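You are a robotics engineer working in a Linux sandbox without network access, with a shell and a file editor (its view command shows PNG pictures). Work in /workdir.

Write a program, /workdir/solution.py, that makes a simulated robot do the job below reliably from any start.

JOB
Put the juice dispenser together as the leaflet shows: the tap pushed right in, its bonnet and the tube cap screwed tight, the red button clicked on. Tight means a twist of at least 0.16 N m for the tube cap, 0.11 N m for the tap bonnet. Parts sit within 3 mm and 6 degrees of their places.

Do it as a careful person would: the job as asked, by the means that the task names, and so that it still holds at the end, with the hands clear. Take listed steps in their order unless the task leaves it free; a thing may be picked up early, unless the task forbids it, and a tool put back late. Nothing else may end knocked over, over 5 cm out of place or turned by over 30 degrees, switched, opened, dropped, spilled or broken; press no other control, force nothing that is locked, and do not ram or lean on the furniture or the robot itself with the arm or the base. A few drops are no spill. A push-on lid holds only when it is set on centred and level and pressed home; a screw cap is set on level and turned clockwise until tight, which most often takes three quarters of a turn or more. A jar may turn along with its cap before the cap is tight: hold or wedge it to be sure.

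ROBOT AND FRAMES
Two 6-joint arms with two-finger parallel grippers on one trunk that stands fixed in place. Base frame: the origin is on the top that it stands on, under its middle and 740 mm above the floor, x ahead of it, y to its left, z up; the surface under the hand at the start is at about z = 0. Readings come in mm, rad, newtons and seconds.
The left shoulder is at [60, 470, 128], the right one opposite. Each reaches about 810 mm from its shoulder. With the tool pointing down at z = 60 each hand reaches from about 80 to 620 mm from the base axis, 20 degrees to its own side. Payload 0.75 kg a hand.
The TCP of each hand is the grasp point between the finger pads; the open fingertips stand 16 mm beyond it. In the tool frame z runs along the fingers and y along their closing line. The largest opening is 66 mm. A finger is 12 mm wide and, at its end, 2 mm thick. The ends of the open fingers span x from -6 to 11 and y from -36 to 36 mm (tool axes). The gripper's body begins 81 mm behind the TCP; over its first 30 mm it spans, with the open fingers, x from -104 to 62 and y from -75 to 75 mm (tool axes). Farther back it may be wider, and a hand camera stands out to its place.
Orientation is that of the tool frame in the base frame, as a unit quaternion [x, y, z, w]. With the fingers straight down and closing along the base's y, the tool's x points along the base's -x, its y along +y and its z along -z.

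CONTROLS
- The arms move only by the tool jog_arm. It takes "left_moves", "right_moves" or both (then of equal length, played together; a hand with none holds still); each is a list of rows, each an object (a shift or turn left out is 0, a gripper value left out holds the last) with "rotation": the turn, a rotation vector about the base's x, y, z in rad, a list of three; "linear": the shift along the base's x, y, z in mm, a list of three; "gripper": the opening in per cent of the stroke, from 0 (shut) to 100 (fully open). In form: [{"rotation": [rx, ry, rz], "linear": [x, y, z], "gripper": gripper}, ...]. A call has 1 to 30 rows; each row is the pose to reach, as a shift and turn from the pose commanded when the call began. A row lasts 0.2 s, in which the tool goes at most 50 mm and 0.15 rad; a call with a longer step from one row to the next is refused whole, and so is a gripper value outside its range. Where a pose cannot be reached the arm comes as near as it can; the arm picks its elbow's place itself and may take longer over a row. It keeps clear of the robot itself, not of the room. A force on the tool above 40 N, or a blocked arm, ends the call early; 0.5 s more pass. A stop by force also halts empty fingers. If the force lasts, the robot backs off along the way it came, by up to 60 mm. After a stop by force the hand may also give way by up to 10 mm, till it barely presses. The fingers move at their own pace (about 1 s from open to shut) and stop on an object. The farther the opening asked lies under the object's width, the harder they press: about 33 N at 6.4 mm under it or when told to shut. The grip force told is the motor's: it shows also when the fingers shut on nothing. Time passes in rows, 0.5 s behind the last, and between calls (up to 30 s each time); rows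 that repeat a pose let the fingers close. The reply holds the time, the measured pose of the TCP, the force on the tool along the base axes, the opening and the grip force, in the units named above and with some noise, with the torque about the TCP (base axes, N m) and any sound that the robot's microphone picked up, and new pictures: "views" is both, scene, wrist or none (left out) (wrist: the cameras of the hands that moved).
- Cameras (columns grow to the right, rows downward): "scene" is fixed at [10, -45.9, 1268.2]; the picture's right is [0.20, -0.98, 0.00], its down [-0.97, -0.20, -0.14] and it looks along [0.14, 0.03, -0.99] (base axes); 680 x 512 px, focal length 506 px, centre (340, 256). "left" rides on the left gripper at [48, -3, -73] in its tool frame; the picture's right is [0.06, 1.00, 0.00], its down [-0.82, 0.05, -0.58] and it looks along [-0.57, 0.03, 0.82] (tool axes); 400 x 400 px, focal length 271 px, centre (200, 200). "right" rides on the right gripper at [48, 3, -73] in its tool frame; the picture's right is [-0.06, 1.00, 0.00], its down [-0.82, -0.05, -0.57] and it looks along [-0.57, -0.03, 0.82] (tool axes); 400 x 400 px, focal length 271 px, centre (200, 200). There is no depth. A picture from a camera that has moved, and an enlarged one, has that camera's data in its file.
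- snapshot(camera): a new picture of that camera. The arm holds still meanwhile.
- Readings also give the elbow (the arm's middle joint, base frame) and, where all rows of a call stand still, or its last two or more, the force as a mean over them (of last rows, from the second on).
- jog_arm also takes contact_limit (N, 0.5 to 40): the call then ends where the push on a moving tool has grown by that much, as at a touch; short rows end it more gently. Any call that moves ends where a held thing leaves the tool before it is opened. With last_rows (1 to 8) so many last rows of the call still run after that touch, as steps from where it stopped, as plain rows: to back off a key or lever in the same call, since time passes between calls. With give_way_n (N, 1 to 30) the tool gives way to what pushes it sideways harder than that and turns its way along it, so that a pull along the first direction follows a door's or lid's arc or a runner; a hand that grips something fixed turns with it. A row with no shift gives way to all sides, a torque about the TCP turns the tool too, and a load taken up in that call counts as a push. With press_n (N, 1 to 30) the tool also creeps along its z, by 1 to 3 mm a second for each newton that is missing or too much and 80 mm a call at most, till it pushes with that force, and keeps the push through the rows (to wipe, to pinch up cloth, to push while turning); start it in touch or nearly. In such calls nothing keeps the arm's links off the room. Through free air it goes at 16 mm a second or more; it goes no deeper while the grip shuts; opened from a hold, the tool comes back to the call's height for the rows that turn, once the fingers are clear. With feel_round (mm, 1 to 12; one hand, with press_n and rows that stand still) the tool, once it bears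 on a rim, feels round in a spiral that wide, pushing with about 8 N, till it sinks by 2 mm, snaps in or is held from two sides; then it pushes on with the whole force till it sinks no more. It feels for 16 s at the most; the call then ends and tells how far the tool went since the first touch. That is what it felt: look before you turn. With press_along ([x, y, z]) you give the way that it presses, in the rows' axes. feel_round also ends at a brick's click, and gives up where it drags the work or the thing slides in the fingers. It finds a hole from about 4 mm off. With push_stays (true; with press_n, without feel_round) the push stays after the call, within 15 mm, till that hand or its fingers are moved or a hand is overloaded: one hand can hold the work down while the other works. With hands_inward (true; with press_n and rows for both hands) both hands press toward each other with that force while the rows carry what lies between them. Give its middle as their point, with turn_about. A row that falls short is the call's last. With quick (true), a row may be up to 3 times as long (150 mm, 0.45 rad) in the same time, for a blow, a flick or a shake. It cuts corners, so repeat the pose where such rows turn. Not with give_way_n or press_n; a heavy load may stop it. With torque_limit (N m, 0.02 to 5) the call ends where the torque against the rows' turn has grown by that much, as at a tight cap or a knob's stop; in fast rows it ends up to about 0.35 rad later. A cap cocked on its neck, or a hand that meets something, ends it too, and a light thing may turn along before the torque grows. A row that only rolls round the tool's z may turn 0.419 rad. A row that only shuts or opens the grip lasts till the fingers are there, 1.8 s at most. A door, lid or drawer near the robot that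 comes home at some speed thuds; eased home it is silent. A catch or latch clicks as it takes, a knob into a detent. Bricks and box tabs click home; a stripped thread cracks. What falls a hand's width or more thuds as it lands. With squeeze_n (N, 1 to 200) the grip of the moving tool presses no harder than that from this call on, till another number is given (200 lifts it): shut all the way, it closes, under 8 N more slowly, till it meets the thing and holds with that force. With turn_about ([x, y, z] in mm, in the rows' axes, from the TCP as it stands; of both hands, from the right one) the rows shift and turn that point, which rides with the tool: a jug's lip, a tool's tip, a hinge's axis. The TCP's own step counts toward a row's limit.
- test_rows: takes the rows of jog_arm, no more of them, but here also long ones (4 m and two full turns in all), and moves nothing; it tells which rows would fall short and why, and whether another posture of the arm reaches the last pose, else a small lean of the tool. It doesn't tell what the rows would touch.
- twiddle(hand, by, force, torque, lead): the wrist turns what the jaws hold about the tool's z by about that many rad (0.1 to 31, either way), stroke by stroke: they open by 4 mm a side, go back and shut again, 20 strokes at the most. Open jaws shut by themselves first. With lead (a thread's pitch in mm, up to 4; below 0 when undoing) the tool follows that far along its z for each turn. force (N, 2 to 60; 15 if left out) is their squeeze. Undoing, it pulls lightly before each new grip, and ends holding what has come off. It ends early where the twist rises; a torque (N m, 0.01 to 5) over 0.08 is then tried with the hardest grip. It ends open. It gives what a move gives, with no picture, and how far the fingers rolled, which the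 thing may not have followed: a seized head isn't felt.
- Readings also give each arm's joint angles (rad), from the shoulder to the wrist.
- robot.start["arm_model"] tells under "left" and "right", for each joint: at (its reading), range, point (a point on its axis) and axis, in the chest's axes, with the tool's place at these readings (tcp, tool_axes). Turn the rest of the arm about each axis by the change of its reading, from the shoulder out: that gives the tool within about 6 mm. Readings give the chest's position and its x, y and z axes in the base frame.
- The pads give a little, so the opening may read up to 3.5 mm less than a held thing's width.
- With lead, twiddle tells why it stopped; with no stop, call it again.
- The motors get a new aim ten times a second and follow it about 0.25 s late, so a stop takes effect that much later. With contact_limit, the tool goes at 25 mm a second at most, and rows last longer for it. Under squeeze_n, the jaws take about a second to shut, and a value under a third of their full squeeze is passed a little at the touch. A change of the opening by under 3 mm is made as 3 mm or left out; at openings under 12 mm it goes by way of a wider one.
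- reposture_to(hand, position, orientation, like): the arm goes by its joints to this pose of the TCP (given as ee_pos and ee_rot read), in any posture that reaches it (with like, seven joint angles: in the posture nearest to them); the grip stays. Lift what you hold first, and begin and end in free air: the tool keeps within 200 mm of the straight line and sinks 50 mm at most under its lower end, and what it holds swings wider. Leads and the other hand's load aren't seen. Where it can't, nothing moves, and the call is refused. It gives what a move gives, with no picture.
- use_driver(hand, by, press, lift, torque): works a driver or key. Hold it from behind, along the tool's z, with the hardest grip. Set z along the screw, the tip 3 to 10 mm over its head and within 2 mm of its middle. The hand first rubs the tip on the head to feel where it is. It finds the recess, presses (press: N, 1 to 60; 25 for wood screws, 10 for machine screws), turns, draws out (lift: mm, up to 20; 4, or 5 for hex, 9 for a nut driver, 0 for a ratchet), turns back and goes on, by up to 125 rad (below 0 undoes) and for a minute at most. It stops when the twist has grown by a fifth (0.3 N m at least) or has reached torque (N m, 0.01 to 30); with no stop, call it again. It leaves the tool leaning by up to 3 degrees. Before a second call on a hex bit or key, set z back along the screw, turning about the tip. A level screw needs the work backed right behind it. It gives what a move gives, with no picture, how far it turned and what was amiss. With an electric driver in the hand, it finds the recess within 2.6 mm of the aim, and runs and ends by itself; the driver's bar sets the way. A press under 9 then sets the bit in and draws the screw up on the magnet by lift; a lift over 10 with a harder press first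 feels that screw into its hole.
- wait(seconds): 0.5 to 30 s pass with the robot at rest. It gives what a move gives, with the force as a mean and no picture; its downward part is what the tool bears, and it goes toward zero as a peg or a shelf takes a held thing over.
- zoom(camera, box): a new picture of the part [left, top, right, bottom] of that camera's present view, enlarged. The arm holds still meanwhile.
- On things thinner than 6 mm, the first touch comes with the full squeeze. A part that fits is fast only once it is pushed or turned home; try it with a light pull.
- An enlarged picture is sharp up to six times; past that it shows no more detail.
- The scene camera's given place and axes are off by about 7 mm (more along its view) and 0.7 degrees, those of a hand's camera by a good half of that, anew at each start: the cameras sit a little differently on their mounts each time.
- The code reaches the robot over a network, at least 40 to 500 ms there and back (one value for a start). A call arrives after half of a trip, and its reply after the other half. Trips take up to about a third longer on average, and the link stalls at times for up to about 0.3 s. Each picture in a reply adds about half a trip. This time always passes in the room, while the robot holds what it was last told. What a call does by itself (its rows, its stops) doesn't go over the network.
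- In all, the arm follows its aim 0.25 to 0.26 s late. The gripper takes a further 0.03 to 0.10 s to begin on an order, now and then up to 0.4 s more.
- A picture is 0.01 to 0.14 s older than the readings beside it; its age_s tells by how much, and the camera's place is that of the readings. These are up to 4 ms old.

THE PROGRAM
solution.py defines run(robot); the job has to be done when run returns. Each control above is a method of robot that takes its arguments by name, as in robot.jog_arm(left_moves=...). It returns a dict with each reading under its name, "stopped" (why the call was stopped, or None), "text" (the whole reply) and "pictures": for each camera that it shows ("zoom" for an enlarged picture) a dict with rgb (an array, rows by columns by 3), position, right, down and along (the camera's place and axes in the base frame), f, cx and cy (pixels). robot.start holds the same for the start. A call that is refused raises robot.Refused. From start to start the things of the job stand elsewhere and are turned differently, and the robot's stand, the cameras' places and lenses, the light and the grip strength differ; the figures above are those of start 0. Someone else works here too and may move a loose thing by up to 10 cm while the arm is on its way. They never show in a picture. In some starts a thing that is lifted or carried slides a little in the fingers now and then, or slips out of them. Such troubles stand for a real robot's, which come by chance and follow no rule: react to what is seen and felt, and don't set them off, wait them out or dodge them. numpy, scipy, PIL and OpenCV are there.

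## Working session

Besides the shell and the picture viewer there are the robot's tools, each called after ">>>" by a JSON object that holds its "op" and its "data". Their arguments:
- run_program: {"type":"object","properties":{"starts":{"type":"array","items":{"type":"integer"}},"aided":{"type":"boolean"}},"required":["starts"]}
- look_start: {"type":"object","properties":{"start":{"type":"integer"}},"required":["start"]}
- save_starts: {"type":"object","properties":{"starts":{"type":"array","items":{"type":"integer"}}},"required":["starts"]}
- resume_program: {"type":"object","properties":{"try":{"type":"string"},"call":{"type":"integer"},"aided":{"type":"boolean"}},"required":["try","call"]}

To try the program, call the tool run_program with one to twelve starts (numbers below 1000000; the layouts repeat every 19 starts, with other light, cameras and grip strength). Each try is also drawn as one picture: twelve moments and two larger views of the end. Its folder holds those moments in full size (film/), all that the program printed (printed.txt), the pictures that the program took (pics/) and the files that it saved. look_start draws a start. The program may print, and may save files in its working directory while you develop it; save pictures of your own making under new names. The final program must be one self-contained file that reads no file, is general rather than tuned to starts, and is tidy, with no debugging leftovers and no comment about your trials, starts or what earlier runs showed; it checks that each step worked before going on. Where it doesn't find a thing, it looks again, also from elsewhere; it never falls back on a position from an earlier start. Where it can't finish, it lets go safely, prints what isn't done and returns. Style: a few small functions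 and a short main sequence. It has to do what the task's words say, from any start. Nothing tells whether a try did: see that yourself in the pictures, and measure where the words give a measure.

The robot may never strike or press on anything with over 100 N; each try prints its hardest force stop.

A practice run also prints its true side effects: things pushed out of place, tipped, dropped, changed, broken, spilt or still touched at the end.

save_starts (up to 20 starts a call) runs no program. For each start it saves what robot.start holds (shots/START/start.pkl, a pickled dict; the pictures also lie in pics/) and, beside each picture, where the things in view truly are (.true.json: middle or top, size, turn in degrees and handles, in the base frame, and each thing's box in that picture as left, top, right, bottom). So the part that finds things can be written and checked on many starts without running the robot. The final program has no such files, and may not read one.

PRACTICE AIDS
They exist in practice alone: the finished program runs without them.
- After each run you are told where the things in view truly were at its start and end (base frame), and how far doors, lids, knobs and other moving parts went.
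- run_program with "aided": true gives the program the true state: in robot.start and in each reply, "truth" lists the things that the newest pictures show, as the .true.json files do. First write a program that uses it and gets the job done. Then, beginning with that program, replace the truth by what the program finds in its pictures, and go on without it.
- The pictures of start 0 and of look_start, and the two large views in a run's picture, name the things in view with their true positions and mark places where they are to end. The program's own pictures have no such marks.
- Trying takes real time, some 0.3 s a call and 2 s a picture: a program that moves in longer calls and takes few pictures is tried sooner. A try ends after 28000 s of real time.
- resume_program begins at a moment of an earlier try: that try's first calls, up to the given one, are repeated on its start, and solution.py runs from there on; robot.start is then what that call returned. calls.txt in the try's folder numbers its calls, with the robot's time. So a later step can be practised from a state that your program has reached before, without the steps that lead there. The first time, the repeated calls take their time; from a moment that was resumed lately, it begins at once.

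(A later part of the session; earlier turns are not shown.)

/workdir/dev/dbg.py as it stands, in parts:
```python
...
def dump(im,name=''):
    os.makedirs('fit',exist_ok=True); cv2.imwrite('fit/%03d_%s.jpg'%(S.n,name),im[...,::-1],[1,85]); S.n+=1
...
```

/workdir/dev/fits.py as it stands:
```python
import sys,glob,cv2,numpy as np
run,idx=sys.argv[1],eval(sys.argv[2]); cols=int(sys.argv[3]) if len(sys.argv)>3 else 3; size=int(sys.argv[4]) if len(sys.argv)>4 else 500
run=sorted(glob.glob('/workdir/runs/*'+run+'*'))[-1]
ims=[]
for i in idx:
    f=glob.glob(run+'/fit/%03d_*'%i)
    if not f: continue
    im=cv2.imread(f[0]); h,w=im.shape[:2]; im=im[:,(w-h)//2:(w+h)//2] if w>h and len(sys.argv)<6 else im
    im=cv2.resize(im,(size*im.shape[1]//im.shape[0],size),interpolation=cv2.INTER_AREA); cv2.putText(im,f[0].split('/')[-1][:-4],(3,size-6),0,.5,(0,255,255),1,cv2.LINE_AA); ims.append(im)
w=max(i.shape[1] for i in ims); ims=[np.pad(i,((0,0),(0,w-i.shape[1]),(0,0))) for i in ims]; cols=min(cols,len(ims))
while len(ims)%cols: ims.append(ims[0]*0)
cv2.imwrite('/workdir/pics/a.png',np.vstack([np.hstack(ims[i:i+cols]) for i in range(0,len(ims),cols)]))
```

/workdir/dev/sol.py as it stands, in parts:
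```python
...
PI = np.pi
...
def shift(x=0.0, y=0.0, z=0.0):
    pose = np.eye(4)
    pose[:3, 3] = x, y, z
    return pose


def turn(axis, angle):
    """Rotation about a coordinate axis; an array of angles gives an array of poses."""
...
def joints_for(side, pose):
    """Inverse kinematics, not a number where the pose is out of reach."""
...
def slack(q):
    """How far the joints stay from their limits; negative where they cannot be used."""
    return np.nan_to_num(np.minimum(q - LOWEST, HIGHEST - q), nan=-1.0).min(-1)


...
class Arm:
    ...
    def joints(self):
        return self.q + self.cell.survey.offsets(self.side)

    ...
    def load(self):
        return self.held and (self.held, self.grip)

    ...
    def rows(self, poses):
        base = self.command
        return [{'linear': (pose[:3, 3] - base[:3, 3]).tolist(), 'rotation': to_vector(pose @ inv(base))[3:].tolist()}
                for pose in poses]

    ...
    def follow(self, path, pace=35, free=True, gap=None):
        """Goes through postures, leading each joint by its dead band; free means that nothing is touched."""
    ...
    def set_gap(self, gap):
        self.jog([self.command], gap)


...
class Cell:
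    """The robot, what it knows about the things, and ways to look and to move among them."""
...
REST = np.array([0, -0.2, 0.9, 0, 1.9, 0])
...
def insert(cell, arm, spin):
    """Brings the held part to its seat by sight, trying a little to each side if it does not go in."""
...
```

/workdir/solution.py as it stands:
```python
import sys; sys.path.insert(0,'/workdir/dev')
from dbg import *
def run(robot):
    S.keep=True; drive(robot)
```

>>> {"op": "run_program", "data": {"starts": [3,4,9,16], "aided": true}}

```text
start 3: the program ran to its end; ended at 490 s after 237 calls; force stops 0; side effects: none; picture: runs/068_start3/film.png
truly, at the start (base frame, mm): dispenser stand middle [339.0, 8.0, 74.0], turned 96.0 degrees; drip pan middle [345.0, 457.0, 8.0], turned 34.0 degrees; drip grid middle [269.0, 258.0, 11.0], turned 147.0 degrees; cooling block middle [218.0, 457.0, 11.0], turned 135.0 degrees; juice tank middle [517.0, 222.0, 60.0], turned 47.0 degrees; tap body middle [86.0, -99.0, 12.0], turned -109.0 degrees; valve plunger middle [247.0, -249.0, 35.0], turned -85.0 degrees; ice tube middle [440.0, -158.0, 60.0], turned -175.0 degrees; tank lid middle [396.0, -374.0, 24.0], turned -4.0 degrees; tap bonnet middle [170.0, -170.0, 8.0], turned -52.0 degrees; tap button middle [154.0, -333.0, 8.0], turned 81.0 degrees; tube cap middle [387.0, -258.0, 8.0], turned -176.0 degrees; tap holder middle [265.0, -213.0, 14.0], turned -85.0 degrees; leaflet middle [629.0, -250.0, 133.0], turned -90.0 degrees
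truly, at the end (base frame, mm): dispenser stand middle [339.0, 8.0, 74.0], turned 96.0 degrees; drip pan middle [418.0, 14.0, 14.0], turned 96.0 degrees; drip grid middle [417.0, 14.0, 21.0], turned -84.0 degrees; cooling block middle [218.0, 457.0, 11.0], turned 135.0 degrees; juice tank middle [517.0, 222.0, 60.0], turned 47.0 degrees; tap body middle [86.0, -99.0, 12.0], turned -109.0 degrees; valve plunger middle [247.0, -249.0, 35.0], turned -85.0 degrees; ice tube middle [440.0, -158.0, 60.0], turned -175.0 degrees; tank lid middle [396.0, -374.0, 24.0], turned -4.0 degrees; tap bonnet middle [170.0, -170.0, 8.0], turned -52.0 degrees; tap button middle [154.0, -333.0, 8.0], turned 81.0 degrees; tube cap middle [387.0, -258.0, 8.0], turned -176.0 degrees
block: the block is not properly in the hand
block: the block is not properly in the hand
block: the block is not properly in the hand
block: x
block: x
Stopped: too much goes wrong with the block. Not done: fit the cooling block, bring the stand within reach, fit the tank, push the tap in, fit the plunger, set the bonnet on, screw the bonnet tight, click the button on, fit the ice tube, set the cap on, screw the cap tight, square the tank up, put the lid on

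start 4: the program ran to its end; ended at 1041 s after 551 calls; force stops 0; side effects: jd tap is still touched; picture: runs/068_start4/film.png
truly, at the start (base frame, mm): dispenser stand middle [368.0, -1.0, 74.0], turned -88.0 degrees; drip pan middle [385.0, 202.0, 8.0], turned 166.0 degrees; drip grid middle [227.0, 157.0, 11.0], turned 66.0 degrees; cooling block middle [277.0, 345.0, 11.0], turned -179.0 degrees; juice tank middle [602.0, 241.0, 60.0], turned 60.0 degrees; tap body middle [175.0, -41.0, 12.0], turned -152.0 degrees; valve plunger middle [221.0, -271.0, 35.0], turned -77.0 degrees; ice tube middle [456.0, -172.0, 60.0], turned -8.0 degrees; tank lid middle [398.0, -418.0, 24.0], turned 69.0 degrees; tap bonnet middle [331.0, -133.0, 8.0], turned 47.0 degrees; tap button middle [165.0, -341.0, 8.0], turned 96.0 degrees; tube cap middle [338.0, -248.0, 8.0], turned 111.0 degrees; tap holder middle [234.0, -232.0, 14.0], turned -77.0 degrees
truly, at the end (base frame, mm): dispenser stand middle [208.0, 54.0, 74.0], turned -86.0 degrees; drip pan middle [129.0, 48.0, 14.0], turned 94.0 degrees; drip grid middle [130.0, 47.0, 21.0], turned -86.0 degrees; cooling block middle [253.0, 57.0, 123.0], turned -86.0 degrees; juice tank middle [238.0, 56.0, 196.0], turned -83.0 degrees; tap body middle [151.0, 45.0, 149.0], turned -83.0 degrees; valve plunger middle [221.0, -271.0, 35.0], turned -77.0 degrees; ice tube middle [456.0, -172.0, 60.0], turned -8.0 degrees; tank lid middle [398.0, -418.0, 24.0], turned 69.0 degrees; tap bonnet middle [331.0, -133.0, 8.0], turned 47.0 degrees; tap button middle [165.0, -341.0, 8.0], turned 96.0 degrees; tube cap middle [338.0, -248.0, 8.0], turned 111.0 degrees; tap holder middle [234.0, -232.0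, 14.0], turned -77.0 degrees
grid: the grid does not sit in its place
tap: the tap does not sit in its place
tap: the tap is not where it was
tap: x
tap: x
tap: x
Stopped: too much goes wrong with the tap. Not done: push the tap in, fit the plunger, set the bonnet on, screw the bonnet tight, click the button on, fit the ice tube, set the cap on, screw the cap tight, square the tank up, put the lid on

start 9: the program ran to its end; ended at 2099 s after 1181 calls; force stops 0; side effects: none; picture: runs/068_start9/film.png
truly, at the start (base frame, mm): dispenser stand middle [295.0, -62.0, 74.0], turned -89.0 degrees; drip pan middle [46.0, 238.0, 8.0], turned 130.0 degrees; drip grid middle [105.0, 54.0, 11.0], turned 44.0 degrees; cooling block middle [336.0, 100.0, 11.0], turned -166.0 degrees; juice tank middle [494.0, 173.0, 60.0], turned 16.0 degrees; tap body middle [194.0, -188.0, 12.0], turned -42.0 degrees; ice tube middle [378.0, -204.0, 60.0], turned -68.0 degrees; tank lid middle [362.0, -339.0, 24.0], turned -29.0 degrees; tap bonnet middle [67.0, -216.0, 8.0], turned -176.0 degrees; tap button middle [63.0, -315.0, 8.0], turned -7.0 degrees; tube cap middle [303.0, -183.0, 8.0], turned -98.0 degrees; tap holder middle [205.0, -308.0, 14.0], turned -98.0 degrees; leaflet middle [579.0, -330.0, 133.0], turned -90.0 degrees
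truly, at the end (base frame, mm): dispenser stand middle [200.0, 57.0, 74.0], turned -92.0 degrees; drip pan middle [122.0, 60.0, 14.0], turned -91.0 degrees; drip grid middle [123.0, 59.0, 21.0], turned 89.0 degrees; cooling block middle [245.0, 55.0, 123.0], turned 88.0 degrees; juice tank middle [233.0, 56.0, 195.0], turned -94.0 degrees; tap body middle [144.0, 61.0, 150.0], turned -94.0 degrees; ice tube middle [244.0, 55.0, 199.0], turned 3.0 degrees; tank lid middle [244.0, 55.0, 272.0], turned 119.0 degrees; tap bonnet middle [122.0, 62.0, 174.0], turned -16.0 degrees; tap button middle [120.0, 63.0, 196.0], turned -170.0 degrees; tube cap middle [244.0, 55.0, 255.0], turned -102.0 degrees
cap: the cap does not sit in its place

start 16: the program ran to its end; ended at 552 s after 224 calls; force stops 0; side effects: none; picture: runs/068_start16/film.png
truly, at the start (base frame, mm): dispenser stand middle [215.0, -18.0, 74.0], turned -103.0 degrees; drip pan middle [481.0, 12.0, 8.0], turned -77.0 degrees; drip grid middle [195.0, 154.0, 11.0], turned 150.0 degrees; cooling block middle [174.0, 347.0, 11.0], turned -171.0 degrees; juice tank middle [375.0, 314.0, 60.0], turned -27.0 degrees; tap body middle [367.0, -488.0, 12.0], turned 29.0 degrees; valve plunger middle [135.0, -342.0, 35.0], turned -112.0 degrees; ice tube middle [467.0, -103.0, 60.0], turned -118.0 degrees; tank lid middle [360.0, -320.0, 24.0], turned -101.0 degrees; tap bonnet middle [168.0, -184.0, 8.0], turned 80.0 degrees; tap button middle [185.0, -425.0, 8.0], turned -87.0 degrees; tube cap middle [336.0, -194.0, 8.0], turned -1.0 degrees; tap holder middle [167.0, -317.0, 14.0], turned -112.0 degrees; leaflet middle [565.0, -388.0, 133.0], turned -90.0 degrees
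truly, at the end (base frame, mm): dispenser stand middle [215.0, -18.0, 74.0], turned -103.0 degrees; drip pan middle [140.0, -1.0, 14.0], turned -103.0 degrees; drip grid middle [141.0, -2.0, 21.0], turned 78.0 degrees; cooling block middle [174.0, 347.0, 11.0], turned -171.0 degrees; juice tank middle [375.0, 314.0, 60.0], turned -27.0 degrees; tap body middle [367.0, -488.0, 12.0], turned 29.0 degrees; valve plunger middle [135.0, -342.0, 35.0], turned -112.0 degrees; ice tube middle [467.0, -103.0, 60.0], turned -118.0 degrees; tank lid middle [360.0, -320.0, 24.0], turned -101.0 degrees; tap bonnet middle [168.0, -184.0, 8.0], turned 80.0 degrees; tap button middle [185.0, -425.0, 8.0], turned -87.0 degrees; tube cap middle [336.0, -194.0, 8.0], turned -1.0 degrees
pan: the pan is not where it was
block: the block is not properly in the hand
block: the block is not properly in the hand
block: x
block: x
block: x
Stopped: too much goes wrong with the block. Not done: fit the cooling block, bring the stand within reach, fit the tank, push the tap in, fit the plunger, set the bonnet on, screw the bonnet tight, click the button on, fit the ice tube, set the cap on, screw the cap tight, square the tank up, put the lid on
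```

```bash
cd /workdir/runs; cat > ../dev/lg <<'E'
#!/bin/bash
# lg RUN from to [all]
f=$(ls -d /workdir/runs/*$1* | tail -1)/log.txt
awk -v a="$2" -v b="$3" '$0~a{p=1} p&&$0~b&&n>0{exit} p{n++;print}' $f | { if [ -n "$4" ]; then cat; else grep -v "^   \. " | grep -v "withdraw"; fi; } | sed 's/  */ /g; s/\[ /[/g; s/ real [0-9]*//' | cut -c1-200
E
chmod +x ../dev/lg; grep -E "STEP|misfit|TRUTH|XXXX|!!|< enter|< tighten True|< wedge|END" 068_start9/log.txt | sed 's/  */ /g' | cut -c1-190
```

```text
=== STEP 0 fit the drip pan #59 t155 real 166
-< enter True
 misfit [ 0.1 -0.9 0.7]
 TRUTH pan [217.0, -64.0, 14.0] yaw -89.0 tilt 0 [6.0, 22.0] in seat [ 0.6 -0.2 0. 0. 0. 0. ]
=== STEP 1 fit the drip grid #97 t244 real 232
-< enter True
 misfit [ 2.3 -1. 0.8]
 TRUTH grid [219.0, -66.0, 21.0] yaw 92.0 tilt 0 [10.0, 31.0] in seat [ 2.7 1.7 0. -0. -0. -179. ]
=== STEP 2 fit the cooling block #142 t325 real 294
-< enter True
 misfit [ 0. -1.1 0.4]
 TRUTH block [339.0, -61.0, 123.0] yaw 92.0 tilt 0 [112.0, 133.0] in seat [ -0.2 -0.3 0. -0. -0. -179. ]
=== STEP 3 bring the stand within reach #194 t418 real 367
=== STEP 4 fit the tank #248 t492 real 437
-< enter True
 misfit [ 2. -0.1 0.5]
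 TRUTH tank [233.0, 55.0, 195.0] yaw -92.0 tilt 0 [135.0, 255.0] in seat [1.8 1.1 0. 0. 0. 0. ]
=== STEP 5 push the tap in #290 t577 real 506
-< enter False
-< enter True
 misfit [2.2 0.3 1.5]
 TRUTH tap [144.0, 58.0, 150.0] yaw -92.0 tilt 1 [122.0, 179.0] in seat [ 0.1 -1.8 -2.7 0. 0. 0. ]
=== STEP 6 fit the plunger #407 t756 real 693
-< enter True
 misfit [ 0.9 -1.5 0.5]
 TRUTH plunger [122.0, 60.0, 173.0] yaw 147.0 tilt 2 [148.0, 198.0] in seat [ -0.2 -1. 0. -0. -0. -121. ]
=== STEP 7 set the bonnet on #465 t862 real 800
-< enter True
 misfit [0.4 1. 2.6]
 TRUTH bonnet [122.0, 60.0, 180.0] yaw -23.0 tilt 2 [171.0, 189.0] in seat [ 0.2 -1. 6.7 0. 0. 70. ]
=== STEP 8 screw the bonnet tight #533 t979 real 917
< tighten True
 misfit [0.8 0.4 2.4]
 TRUTH bonnet [121.0, 57.0, 174.0] yaw -13.0 tilt 2 [166.0, 183.0] in seat [-0.6 -1. 0.7 0. 0. 78. ]
=== STEP 9 click the button on #717 t1284 real 1223
 !! #779 STOP: None | heard: snap
-< enter True
 misfit [ 2.1 -0. 0.5]
 TRUTH button [120.0, 59.0, 196.0] yaw -169.0 tilt 2 [187.0, 204.0] in seat [ -1.2 -2.1 1.7 0. 0. -77. ]
=== STEP 10 fit the ice tube #795 t1415 real 1351
-< enter True
 misfit [ 1. -0.3 0.3]
 TRUTH tube [244.0, 54.0, 199.0] yaw -160.0 tilt 0 [139.0, 259.0] in seat [ -0.2 -0.3 0. 0. 0. -69. ]
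=== STEP 11 set the cap on #840 t1501 real 1427
-< enter False
-< enter False
-< enter True
 misfit [ 1.8 -0.6 5.1]
 TRUTH cap [244.0, 56.0, 261.0] yaw 91.0 tilt 0 [253.0, 269.0] in seat [ 0. -0. 6. -0. -0. -109.]
=== STEP 11 set the cap on #940 t1668 real 1557
 misfit [ 0.2 -1.2 1.8]
 TRUTH cap [244.0, 56.0, 261.0] yaw 91.0 tilt 0 [253.0, 269.0] in seat [ 0. -0. 6. -0. -0. -109.]
=== STEP 12 screw the cap tight #949 t1690 real 1570
-< tighten True
< wedge True
 misfit [ 0.4 -1.2 1.1]
 TRUTH cap [243.0, 54.0, 255.0] yaw -103.0 tilt 0 [247.0, 263.0] in seat [ -0. 0. 0. -0. -0. -104.]
=== STEP 13 square the tank up #1084 t1934 real 1819
 misfit [0.4 0.1 2.4]
 TRUTH bonnet [122.0, 63.0, 174.0] yaw -16.0 tilt 2 [165.0, 183.0] in seat [ 0.6 -1. 0.7 0. 0. 78. ]
=== STEP 14 put the lid on #1130 t2011 real 1889
-< enter True
 misfit [2.1 0.6 0.2]
 TRUTH lid [244.0, 55.0, 272.0] yaw 119.0 tilt 0 [248.0, 295.0] in seat [ 0.2 -0.3 1. -0. -0. -147. ]
END #1181 t2099 real 1980
```

```bash
cd /workdir/runs; ../dev/lg 068_start3 "STEP 2" "recover" all; ../dev/lg 068_start16 "STEP 2" "recover"; python3 ../dev/fits.py 068_start3 "[0]"
```

```text
=== STEP 2 fit the cooling block #155 t328
> fetch block #155 t328
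-> pick left block #155 t328
 . #156 t332 jog_ l 17 g66 [207.4 461.3 86.3] F [4. 0. 1.] M [-0.01, 0.17, -0.01] gap 65.8 
 . #157 snapshot left
 fit 38 rest ok l block score 0.72 n 134 sur 1.1 moved [0.1 -0.3 -1. 0.1 0.1 0. ] vs truth [4.5 0.8 -0.7 0.1 0.1 -0.2]
 . #158 t334 jog_ l 4 [212.8 458.7 51.3] F [1. -1. 3.] M [0.01, 0.2, -0.01] gap 65.8 
 . #159 t335 jog_ l 1 [213.7 458.4 49.1] F [2. -0. 3.] M [-0.03, 0.21, 0.01] gap 65.8 
 . #160 t336 jog_ l 1 [213.8 458.1 48.1] F [-1. 1. 2.] M [0.01, 0.2, 0.01] gap 65.8 
 . #161 t336 jog_ l 1 [214.2 457.3 47.8] F [-2. 1. 3.] M [0.0, 0.14, 0.02] gap 65.8 
 . #162 snapshot left
 fit 39 rest ok l block score 0.85 n 170 sur 0.8 moved [-0.7 -0.2 -0.5 0.2 0. -0.1] vs truth [3.7 0.6 -1.1 0.3 0.1 -0.3]
 . #163 t338 jog_ l 3 [216.3 457. 46. ] F [0. 0. 2.] M [0.0, 0.15, 0.02] gap 65.8 
 !! #163 STOP: None | left hand out of reach, approached as far as the arm can: row 1 (row 1: the arm would meet the robot's body; short by 8.0 mm and 0.0 rad)
 . #164 t338 jog_ l 1 [215.9 457.1 45.1] F [1. 0. 3.] M [-0.05, 0.15, 0.02] gap 65.8 
 !! #164 STOP: None | left hand out of reach, approached as far as the arm can: row 1 (row 1: the arm would meet the robot's body; short by 13.0 mm and 0.0 rad)
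 . #165 t340 jog_ l 1 g0 [215.2 457.2 43.6] F [0. -1. 2.] M [0.03, 0.06, 0.03] gap 0.0 
 . #166 t342 jog_ l 5 [213.9 458.5 81.3] F [1. -0. -5.] M [-0.04, -0.14, 0.01] gap 0.0 
 . #167 snapshot left
XXXX pick raised: the block is not properly in the hand ['pick', 'check_hold']
=== STEP 2 fit the cooling block #179 t458
> fetch block #179 t458
-> pick left block #179 t458
 fit 42 rest ok l block score 0.89 n 126 sur 0.7 moved [2. 1.3 0.4 0. -0.2 -0. ] vs truth [-5.2 4.3 0.3 -0.2 -0. -179.9]
 !! #182 STOP: None | left hand out of reach, approached as far as the arm can: row 1 (row 1: the arm would meet the robot's body; short by 14.0 mm and 0.035 rad)
 fit 43 rest ok l block score 0.91 n 150 sur 0.5 moved [0.1 -0.2 0.1 0. -0.2 -0. ] vs truth [-5.3 4.4 0.4 -0.5 -0.1 -179.9]
 !! #187 STOP: None | left hand out of reach, approached as far as the arm can: row 1 (row 1: the arm would meet the robot's body; short by 12.0 mm and 0.017 rad)
 !! #188 STOP: None | left hand out of reach, approached as far as the arm can: row 1 (row 1: the arm would meet the robot's body; short by 15.0 mm and 0.0 rad)
XXXX pick raised: the block is not properly in the hand ['pick', 'check_hold']
```

```bash
cd /workdir/dev; cat self1.py; echo ----; cat self2.py; grep -l test_rows ../runs/*/solution.py; ls ../runs/*/*.pkl | grep -v -E "ck|scene|plain|survey|log.pkl" | head -30
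```

```text
from dbg import *
import collections,re
from scipy.optimize import differential_evolution
D=pickle.load(open('/workdir/runs/035_start16/self.pkl','rb'))
c,_,_=pickle.load(open('/workdir/runs/010_start16/cal.pkl','rb'))
rows=[]
for side,P,q,t in D:
    if 'joint' in t: continue
    arm=c.left if side==1 else c.right
    ce,ra=arm.spheres(q,66); ce=ce-SHOULDER[side]; ce=ce[:-14]; ra=ra[:-14]
    bad='meet' in t
    rows.append((bad,np.hypot(ce[:,0],ce[:,1]),ce[:,2]+128,ra,np.min(distance(ARM_BASE,np.eye(4),ce)-ra),P,q,side,t))
print('current model: bad with room>0:',sorted(round(r[4]) for r in rows if r[0] and r[4]>0))
print('good with room<0:',sorted(round(r[4]) for r in rows if not r[0] and r[4]<0))
def room(p,r,z,ra):
    d=np.inf
    for R_,top in((p[0],p[1]),(p[2],p[3])):
        s,a=r-R_,z-top; d=np.minimum(d,np.hypot(np.maximum(s,0),np.maximum(a,0))+np.minimum(np.maximum(s,a),0)-ra)
    return d.min()
def cost(p): return sum(max(0,room(p,*r[1:4])*(1 if r[0] else -1)+2) for r in rows)
exit()
res=differential_evolution(cost,[(50,140),(0,120),(30,130),(80,330)],seed=0,maxiter=40,popsize=12); print(res.x,res.fun)
for r in rows:
    d=room(res.x,*r[1:4])
    if (d>0)==r[0]: print(r[0],round(d),r[7],r[5][:3,3]-SHOULDER[r[7]]*(1,1,0),r[6].round(2),r[8][70:130])
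----
from dbg import *
import collections,re
lq,lg,rg,D=pickle.load(open('/workdir/runs/039_start16/other.pkl','rb'))
c,_,_=pickle.load(open('/workdir/runs/010_start16/cal.pkl','rb')); L,R=c.arms
C=collections.Counter(re.sub(r'[-\d.]+','N',t)[:100] for _,t in D); print(C.most_common(6))
others,sizes=L.spheres(lq,lg); res=[]
for q,t in D:
    if 'joint' in t: continue
    ce,ra=R.spheres(q,rg); d=norm(ce[:,None]-others,axis=-1)-ra[:,None]-sizes; i,j=np.unravel_index(d.argmin(),d.shape)
    res.append(('other arm' in t,d.min(),d[::2,::3].min(),apply(inv(chain(-1,q)[-1]),ce[i]),ra[i],apply(inv(chain(1,lq)[-1]),others[j]),sizes[j]))
for lo in range(-10,60,5): print(lo,sum(r[0] for r in res if lo<=r[1]<lo+5),sum(not r[0] for r in res if lo<=r[1]<lo+5))
for r in sorted([r for r in res if r[0]],key=lambda r:-r[1])[:14]: print(round(r[1]),round(r[2]),*r[3:])
../runs/003_start14/solution.py
../runs/019_start16/solution.py
../runs/035_start16/solution.py
../runs/039_start16/solution.py
../runs/009_start14/out.pkl
../runs/009_start3/out.pkl
../runs/009_start33/out.pkl
../runs/010_start16/cal.pkl
../runs/011_start16/pan.pkl
../runs/012_start16/out.pkl
../runs/013_start16/out.pkl
../runs/015_start16/out.pkl
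../runs/017_start16/grid.pkl
../runs/018_start16/grid.pkl
../runs/019_start16/out.pkl
../runs/020_start16/tank.pkl
../runs/021_start16/relayed.pkl
../runs/023_start16/relayed.pkl
../runs/023_start16/taphover.pkl
../runs/026_start16/plhover.pkl
../runs/026_start16/tap.pkl
../runs/027_start16/plunger.pkl
../runs/028_start16/braced.pkl
../runs/029_start16/bohover.pkl
../runs/029_start16/boset.pkl
../runs/030_start16/bohover.pkl
../runs/030_start16/boset.pkl
../runs/031_start16/bohover.pkl
../runs/031_start16/boset.pkl
../runs/032_start16/twist.pkl
../runs/033_start16/felt.pkl
../runs/034_start16/dims.pkl
../runs/035_start16/self.pkl
../runs/039_start16/other.pkl
```

```bash
cd /workdir; cat > solution.py <<'E'
import sys; sys.path.insert(0,'/workdir/dev')
from dbg import *
def run(robot):
    c=Cell(robot); k=int(os.getcwd().split('start')[-1]); rng=np.random.default_rng(k); D=[]
    for arm in c.arms: arm.follow([np.r_[arm.joints[0],REST[1:]],REST])
    arm=c.arms[k%2]
    arm.follow([np.array([.7,-.5,2.2,0,1.4,0])])
    for gap in 66,30:
        arm.set_gap(gap); n=0
        while n<350:
            r,az,z,spin,lean,roll=rng.uniform((105,-.6,8,-PI,-.3,-PI),(190,1.9,50,PI,1.0,PI))
            P=shift(60+r*np.cos(az),arm.side*(470-r*np.sin(az)),z)@turn(Z,spin)@turn(Y,PI+max(lean,0))@turn(Z,roll)
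            q=joints_for(arm.side,np.array([P,shift(z=110)@P]))
            if slack(q).min()<0 or abs(q[0]-q[1]).max()>1.2 or abs(q[0,3])>1.5: continue
            t=robot.test_rows(**{arm.name+'_moves':arm.rows([shift(z=110)@P,P])})['text']; n+=1
            D.append((arm.side,arm.gap,P,q[0],t))
    pickle.dump(D,open('self.pkl','wb'))
E
```

```text
(no output)
```

>>> {"op": "run_program", "data": {"starts": [3,4], "aided": true}}

```text
start 3: the program ran to its end; ended at 128 s after 705 calls; force stops 0; side effects: none; picture: runs/069_start3/film.png
truly, at the start (base frame, mm): dispenser stand middle [339.0, 8.0, 74.0], turned 96.0 degrees; drip pan middle [345.0, 457.0, 8.0], turned 34.0 degrees; drip grid middle [269.0, 258.0, 11.0], turned 147.0 degrees; cooling block middle [218.0, 457.0, 11.0], turned 135.0 degrees; juice tank middle [517.0, 222.0, 60.0], turned 47.0 degrees; tap body middle [86.0, -99.0, 12.0], turned -109.0 degrees; valve plunger middle [247.0, -249.0, 35.0], turned -85.0 degrees; ice tube middle [440.0, -158.0, 60.0], turned -175.0 degrees; tank lid middle [396.0, -374.0, 24.0], turned -4.0 degrees; tap bonnet middle [170.0, -170.0, 8.0], turned -52.0 degrees; tap button middle [154.0, -333.0, 8.0], turned 81.0 degrees; tube cap middle [387.0, -258.0, 8.0], turned -176.0 degrees; tap holder middle [265.0, -213.0, 14.0], turned -85.0 degrees; leaflet middle [629.0, -250.0, 133.0], turned -90.0 degrees
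truly, at the end (base frame, mm): dispenser stand middle [339.0, 8.0, 74.0], turned 96.0 degrees; drip pan middle [345.0, 457.0, 8.0], turned 34.0 degrees; drip grid middle [269.0, 258.0, 11.0], turned 147.0 degrees; cooling block middle [218.0, 457.0, 11.0], turned 135.0 degrees; juice tank middle [517.0, 222.0, 60.0], turned 47.0 degrees; tap body middle [86.0, -99.0, 12.0], turned -109.0 degrees; valve plunger middle [247.0, -249.0, 35.0], turned -85.0 degrees; ice tube middle [440.0, -158.0, 60.0], turned -175.0 degrees; tank lid middle [396.0, -374.0, 24.0], turned -4.0 degrees; tap bonnet middle [170.0, -170.0, 8.0], turned -52.0 degrees; tap button middle [154.0, -333.0, 8.0], turned 81.0 degrees; tube cap middle [387.0, -258.0, 8.0], turned -176.0 degrees; tap holder middle [265.0, -213.0, 14.0], turned -85.0 degrees; leaflet middle [629.0, -250.0, 133.0], turned -90.0 degrees

start 4: the program ran to its end; ended at 185 s after 705 calls; force stops 0; side effects: none; picture: runs/069_start4/film.png
truly, at the start (base frame, mm): dispenser stand middle [368.0, -1.0, 74.0], turned -88.0 degrees; drip pan middle [385.0, 202.0, 8.0], turned 166.0 degrees; drip grid middle [227.0, 157.0, 11.0], turned 66.0 degrees; cooling block middle [277.0, 345.0, 11.0], turned -179.0 degrees; juice tank middle [602.0, 241.0, 60.0], turned 60.0 degrees; tap body middle [175.0, -41.0, 12.0], turned -152.0 degrees; valve plunger middle [221.0, -271.0, 35.0], turned -77.0 degrees; ice tube middle [456.0, -172.0, 60.0], turned -8.0 degrees; tank lid middle [398.0, -418.0, 24.0], turned 69.0 degrees; tap bonnet middle [331.0, -133.0, 8.0], turned 47.0 degrees; tap button middle [165.0, -341.0, 8.0], turned 96.0 degrees; tube cap middle [338.0, -248.0, 8.0], turned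 111.0 degrees; tap holder middle [234.0, -232.0, 14.0], turned -77.0 degrees
truly, at the end (base frame, mm): dispenser stand middle [368.0, -1.0, 74.0], turned -88.0 degrees; drip pan middle [385.0, 202.0, 8.0], turned 166.0 degrees; drip grid middle [227.0, 157.0, 11.0], turned 66.0 degrees; cooling block middle [277.0, 345.0, 11.0], turned -179.0 degrees; juice tank middle [602.0, 241.0, 60.0], turned 60.0 degrees; tap body middle [175.0, -41.0, 12.0], turned -152.0 degrees; valve plunger middle [221.0, -271.0, 35.0], turned -77.0 degrees; ice tube middle [456.0, -172.0, 60.0], turned -8.0 degrees; tank lid middle [398.0, -418.0, 24.0], turned 69.0 degrees; tap bonnet middle [331.0, -133.0, 8.0], turned 47.0 degrees; tap button middle [165.0, -341.0, 8.0], turned 96.0 degrees; tube cap middle [338.0, -248.0, 8.0], turned 111.0 degrees
```

```bash
cd /workdir/dev; python3 - <<'E'
from dbg import *
import collections,re,glob
D=sum([pickle.load(open(f,'rb')) for f in glob.glob('/workdir/runs/069*/self.pkl')],[])
for t,n in collections.Counter(re.sub(r'-?\d+\.\d+','N',d[4])[:330] for d in D).most_common(10): print(n,t)
E
./lg 068_start4 "STEP 1" "STEP 2" | grep -v "^ \[" | tail -42
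```

```text
521 every row is in reach
234 right hand would fall short: row 2 (row 2: the arm would meet the robot's body; short by N mm and N rad; no clear posture reaches the last pose from here)
220 left hand would fall short: row 2 (row 2: the arm would meet the robot's body; short by N mm and N rad; no clear posture reaches the last pose from here)
152 left hand would fall short: row 2 (row 2: the arm would meet the robot's body; short by N mm and N rad; no clear posture reaches the last pose from here; it does with the tool turned by [N, N, N] rad about the base axes)
132 right hand would fall short: row 2 (row 2: the arm would meet the robot's body; short by N mm and N rad; no clear posture reaches the last pose from here; it does with the tool turned by [N, N, N] rad about the base axes)
38 left hand would fall short: row 1, 2 (row 1: joint 6 at its end (1 is at the shoulder); short by N mm and N rad; another posture of the arm reaches the last pose)
20 left hand would fall short: row 1, 2 (row 1: joint 6 at its end (1 is at the shoulder); short by N mm and N rad; no clear posture reaches the last pose from here)
20 left hand would fall short: row 1, 2 (row 1: joint 6 at its end (1 is at the shoulder); short by N mm and N rad; no clear posture reaches the last pose from here; it does with the tool turned by [N, N, N] rad about the base axes)
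20 right hand would fall short: row 1, 2 (row 1: joint 6 at its end (1 is at the shoulder); short by N mm and N rad; another posture of the arm reaches the last pose)
16 right hand would fall short: row 1, 2 (row 1: joint 6 at its end (1 is at the shoulder); short by N mm and N rad; no clear posture reaches the last pose from here; it does with the tool turned by [N, N, N] rad about the base axes)
-> pick left grid #100 t256
 fit 25 rest ok l grid score 0.60 n 366 sur 0.4 moved [-0.9 -0.1 -0.4 -0. 0. -0.2] vs truth [-1.7 -2.4 -0.3 0. 0. 0.4]
 fit 26 rest ok l grid score 0.63 n 440 sur 0.8 moved [0.3 0.2 -0.3 -0. -0.3 0. ] vs truth [-1.4 -2.1 -0.6 0. -0.2 0.4]
 fit 27 held ok l grid score 0.64 n 397 sur 0.5 moved [0.3 0.2 -0.2 -0. -0.2 0. ] vs truth [-1.3 -1.4 -0.7 -0.1 -0.8 0.4]
> insert left #112 t274
 fit 28 held ok l grid score 0.56 n 397 sur 0.5 moved [0. 0.4 -0.1 0.1 -0. 0.1] vs truth [1. 2.3 -1. 0.4 -0.3 -0. ]
 fit 29 rest ok l stand score 0.81 n 127 sur 0.6 moved [-0.1 0.2 0. 0. 0.1 -0. ] vs truth [0.7 2.3 0.3 0.3 0.1 -0.2]
 fit 30 held ok l grid score 0.58 n 397 sur 1.5 moved [0.1 -1.2 -0. -0.2 0.1 -0.1] vs truth [0.5 1.2 -1.2 0.5 0.4 -0. ]
 fit 31 rest ok l stand score 0.78 n 97 sur 0.5 moved [-0.1 0.2 0.2 0. -0. 0. ] vs truth [0.7 2.3 0.4 0.2 -0. -0.1]
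-> enter left #120 t292
-< enter False
 fit 32 held ok l grid score 0.60 n 397 sur 1.2 moved [-0.1 -0. -0.1 0. 0.1 -0. ] vs truth [0.9 1.1 -1.6 0.3 0.1 0. ]
 fit 33 rest ok l stand score 0.76 n 99 sur 0.4 moved [0. 0.1 0.2 -0. 0. 0. ] vs truth [0.8 2.2 0.5 0.2 0. -0.1]
-> enter left #127 t301
-< enter True
> release left #145 t322
> is_seated left grid #148 t326
 fit 34 rest ok l stand score 0.76 n 275 sur 0.5 moved [-0. 0.2 0. 0. 0.1 0. ] vs truth [0.8 2.3 0.3 0.2 0.1 -0.1]
 fit 35 rest ok l grid score 0.63 n 259 sur 1.7 moved [-1.2 1.5 0.1 1.2 4.3 0.6] vs truth [-0.2 3. -0.5 2.1 3.3 0.8]
 fit 36 rest ok l stand score 0.72 n 203 sur 0.5 moved [-0.1 0.2 -0.2 -0.1 -0. 0.1] vs truth [0.8 2.1 0.1 0.2 0. -0.1]
 fit 37 rest ok l grid score 0.44 n 278 sur 1.7 moved [0.3 -0.2 -1. -0.5 -1.2 0.3] vs truth [0.1 2.7 -1.5 1.6 2. 1. ]
 fit 38 rest ok l stand score 0.67 n 285 sur 1.5 moved [0.4 0.3 0.2 0.3 -0.1 0.2] vs truth [1.2 2.4 0.4 0.5 -0.1 0. ]
 fit 39 rest ok l grid score 0.56 n 253 sur 0.6 moved [-0.4 -0.4 0.1 0. 0.1 -0. ] vs truth [-0.1 2.4 -1.3 1.6 2.1 0.9]
 misfit [3.7 -1. 2.7]
 TRUTH grid [293.0, -6.0, 21.0] yaw -88.0 tilt 0 [10.0, 31.0] in seat [2.4 2.7 0. 0. 0. -0. ]
< is_seated False
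> recover #156 t348
 fit 40 rest ok r grid score 0.79 n 254 sur 1.4 moved [1.2 0.1 1.9 -1.6 -4. -0.8] vs truth [1.4 2.7 0.5 0.1 -1.9 0.1]
 fit 41 rest ok r grid score 0.76 n 259 sur 1.5 moved [-0.1 -0.3 -1. 0.2 0.9 -0.4] vs truth [1.2 2.4 -0.6 0.3 -1. -0.3]
 fit 42 rest ok r grid score 0.77 n 285 sur 1.2 moved [-0.5 -1. -0.7 -0.4 0.3 0.1] vs truth [0.4 1.9 -0.9 -0.1 -0.8 -0.2]
=== STEP 1 fit the drip grid #173 t400
> is_seated right grid #173 t400
 fit 43 rest ok r stand score 0.76 n 400 sur 0.9 moved [-0.5 0.1 0.2 0. 0. -0.1] vs truth [0.5 2.2 0.4 0.3 0.1 -0.2]
 fit 44 rest ok r grid score 0.78 n 278 sur 0.8 moved [0.9 -0.9 1. 1.2 -0.8 -0.1] vs truth [1.4 1.4 0.3 1.2 -1.6 -0.3]
 fit 45 rest ok r stand score 0.78 n 192 sur 1.3 moved [0.2 0.9 0.3 0.1 -0.2 -0.1] vs truth [0.9 2.9 0.5 0.3 -0.1 -0.2]
 fit 46 rest ok r grid score 0.74 n 264 sur 1.5 moved [-0.4 0.5 -0.7 -1.1 -0. 0.3] vs truth [0.9 1.9 -0.4 0.1 -1.6 0. ]
 fit 47 rest ok r stand score 0.80 n 276 sur 0.9 moved [-0.1 0.4 0.5 -0.1 0.1 0. ] vs truth [0.6 2.6 0.7 0.2 0.1 -0.1]
 fit 48 rest ok r grid score 0.66 n 254 sur 0.8 moved [-0.2 0.2 0. -0. 0.4 -0.1] vs truth [0.8 1.7 -0.3 0.1 -1.3 -0.1]
 misfit [3.4 -0.1 1.4]
 TRUTH grid [293.0, -6.0, 21.0] yaw -88.0 tilt 0 [10.0, 31.0] in seat [2.4 2.7 0. 0. 0. -0. ]
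< is_seated True
CHECKPOINT ck2 call 182
```

```bash
cd /workdir; ls; ls src dev; wc -l src/*; ls runs | tail -20
```

```text
dev
pics
runs
shots
solution.py
src
src_old
start0
tool_a.py
tool_layouts.py
dev:
__pycache__
build.py
conv.py
dbg.py
dbg_old.py
dims.py
ed.py
ex.py
fits.py
kin.py
lay.py
lg
lib0.py
meas.py
mock.py
old_solution_collect.py
plot.py
rect.py
scenes.py
self1.py
self2.py
sheet.py
showlog.py
sol.py
sol_old.py
t1.py
t10.py
t11.py
t12.py
t13.py
t14.py
t15.py
t16.py
t17.py
t18.py
t19.py
t2.pkl
t2.py
t20.py
t3.pkl
t3.py
t4.py
t5.py
t6.py
t7.py
t8.py
t9.py
tune.py
vis0.py

src:
a_geometry.py
b_parts.py
c_vision.py
d_robot.py
e_looking.py
f_handling.py
g_steps.py
h_main.py
  258 src/a_geometry.py
  107 src/b_parts.py
  315 src/c_vision.py
  354 src/d_robot.py
  165 src/e_looking.py
  157 src/f_handling.py
  395 src/g_steps.py
   65 src/h_main.py
 1816 total
065_start42
065_start47
065_start50
065_start53
065_start54
065_start55
066_start16
066_start3
066_start4
066_start9
067_start16
067_start3
067_start4
067_start9
068_start16
068_start3
068_start4
068_start9
069_start3
069_start4
```

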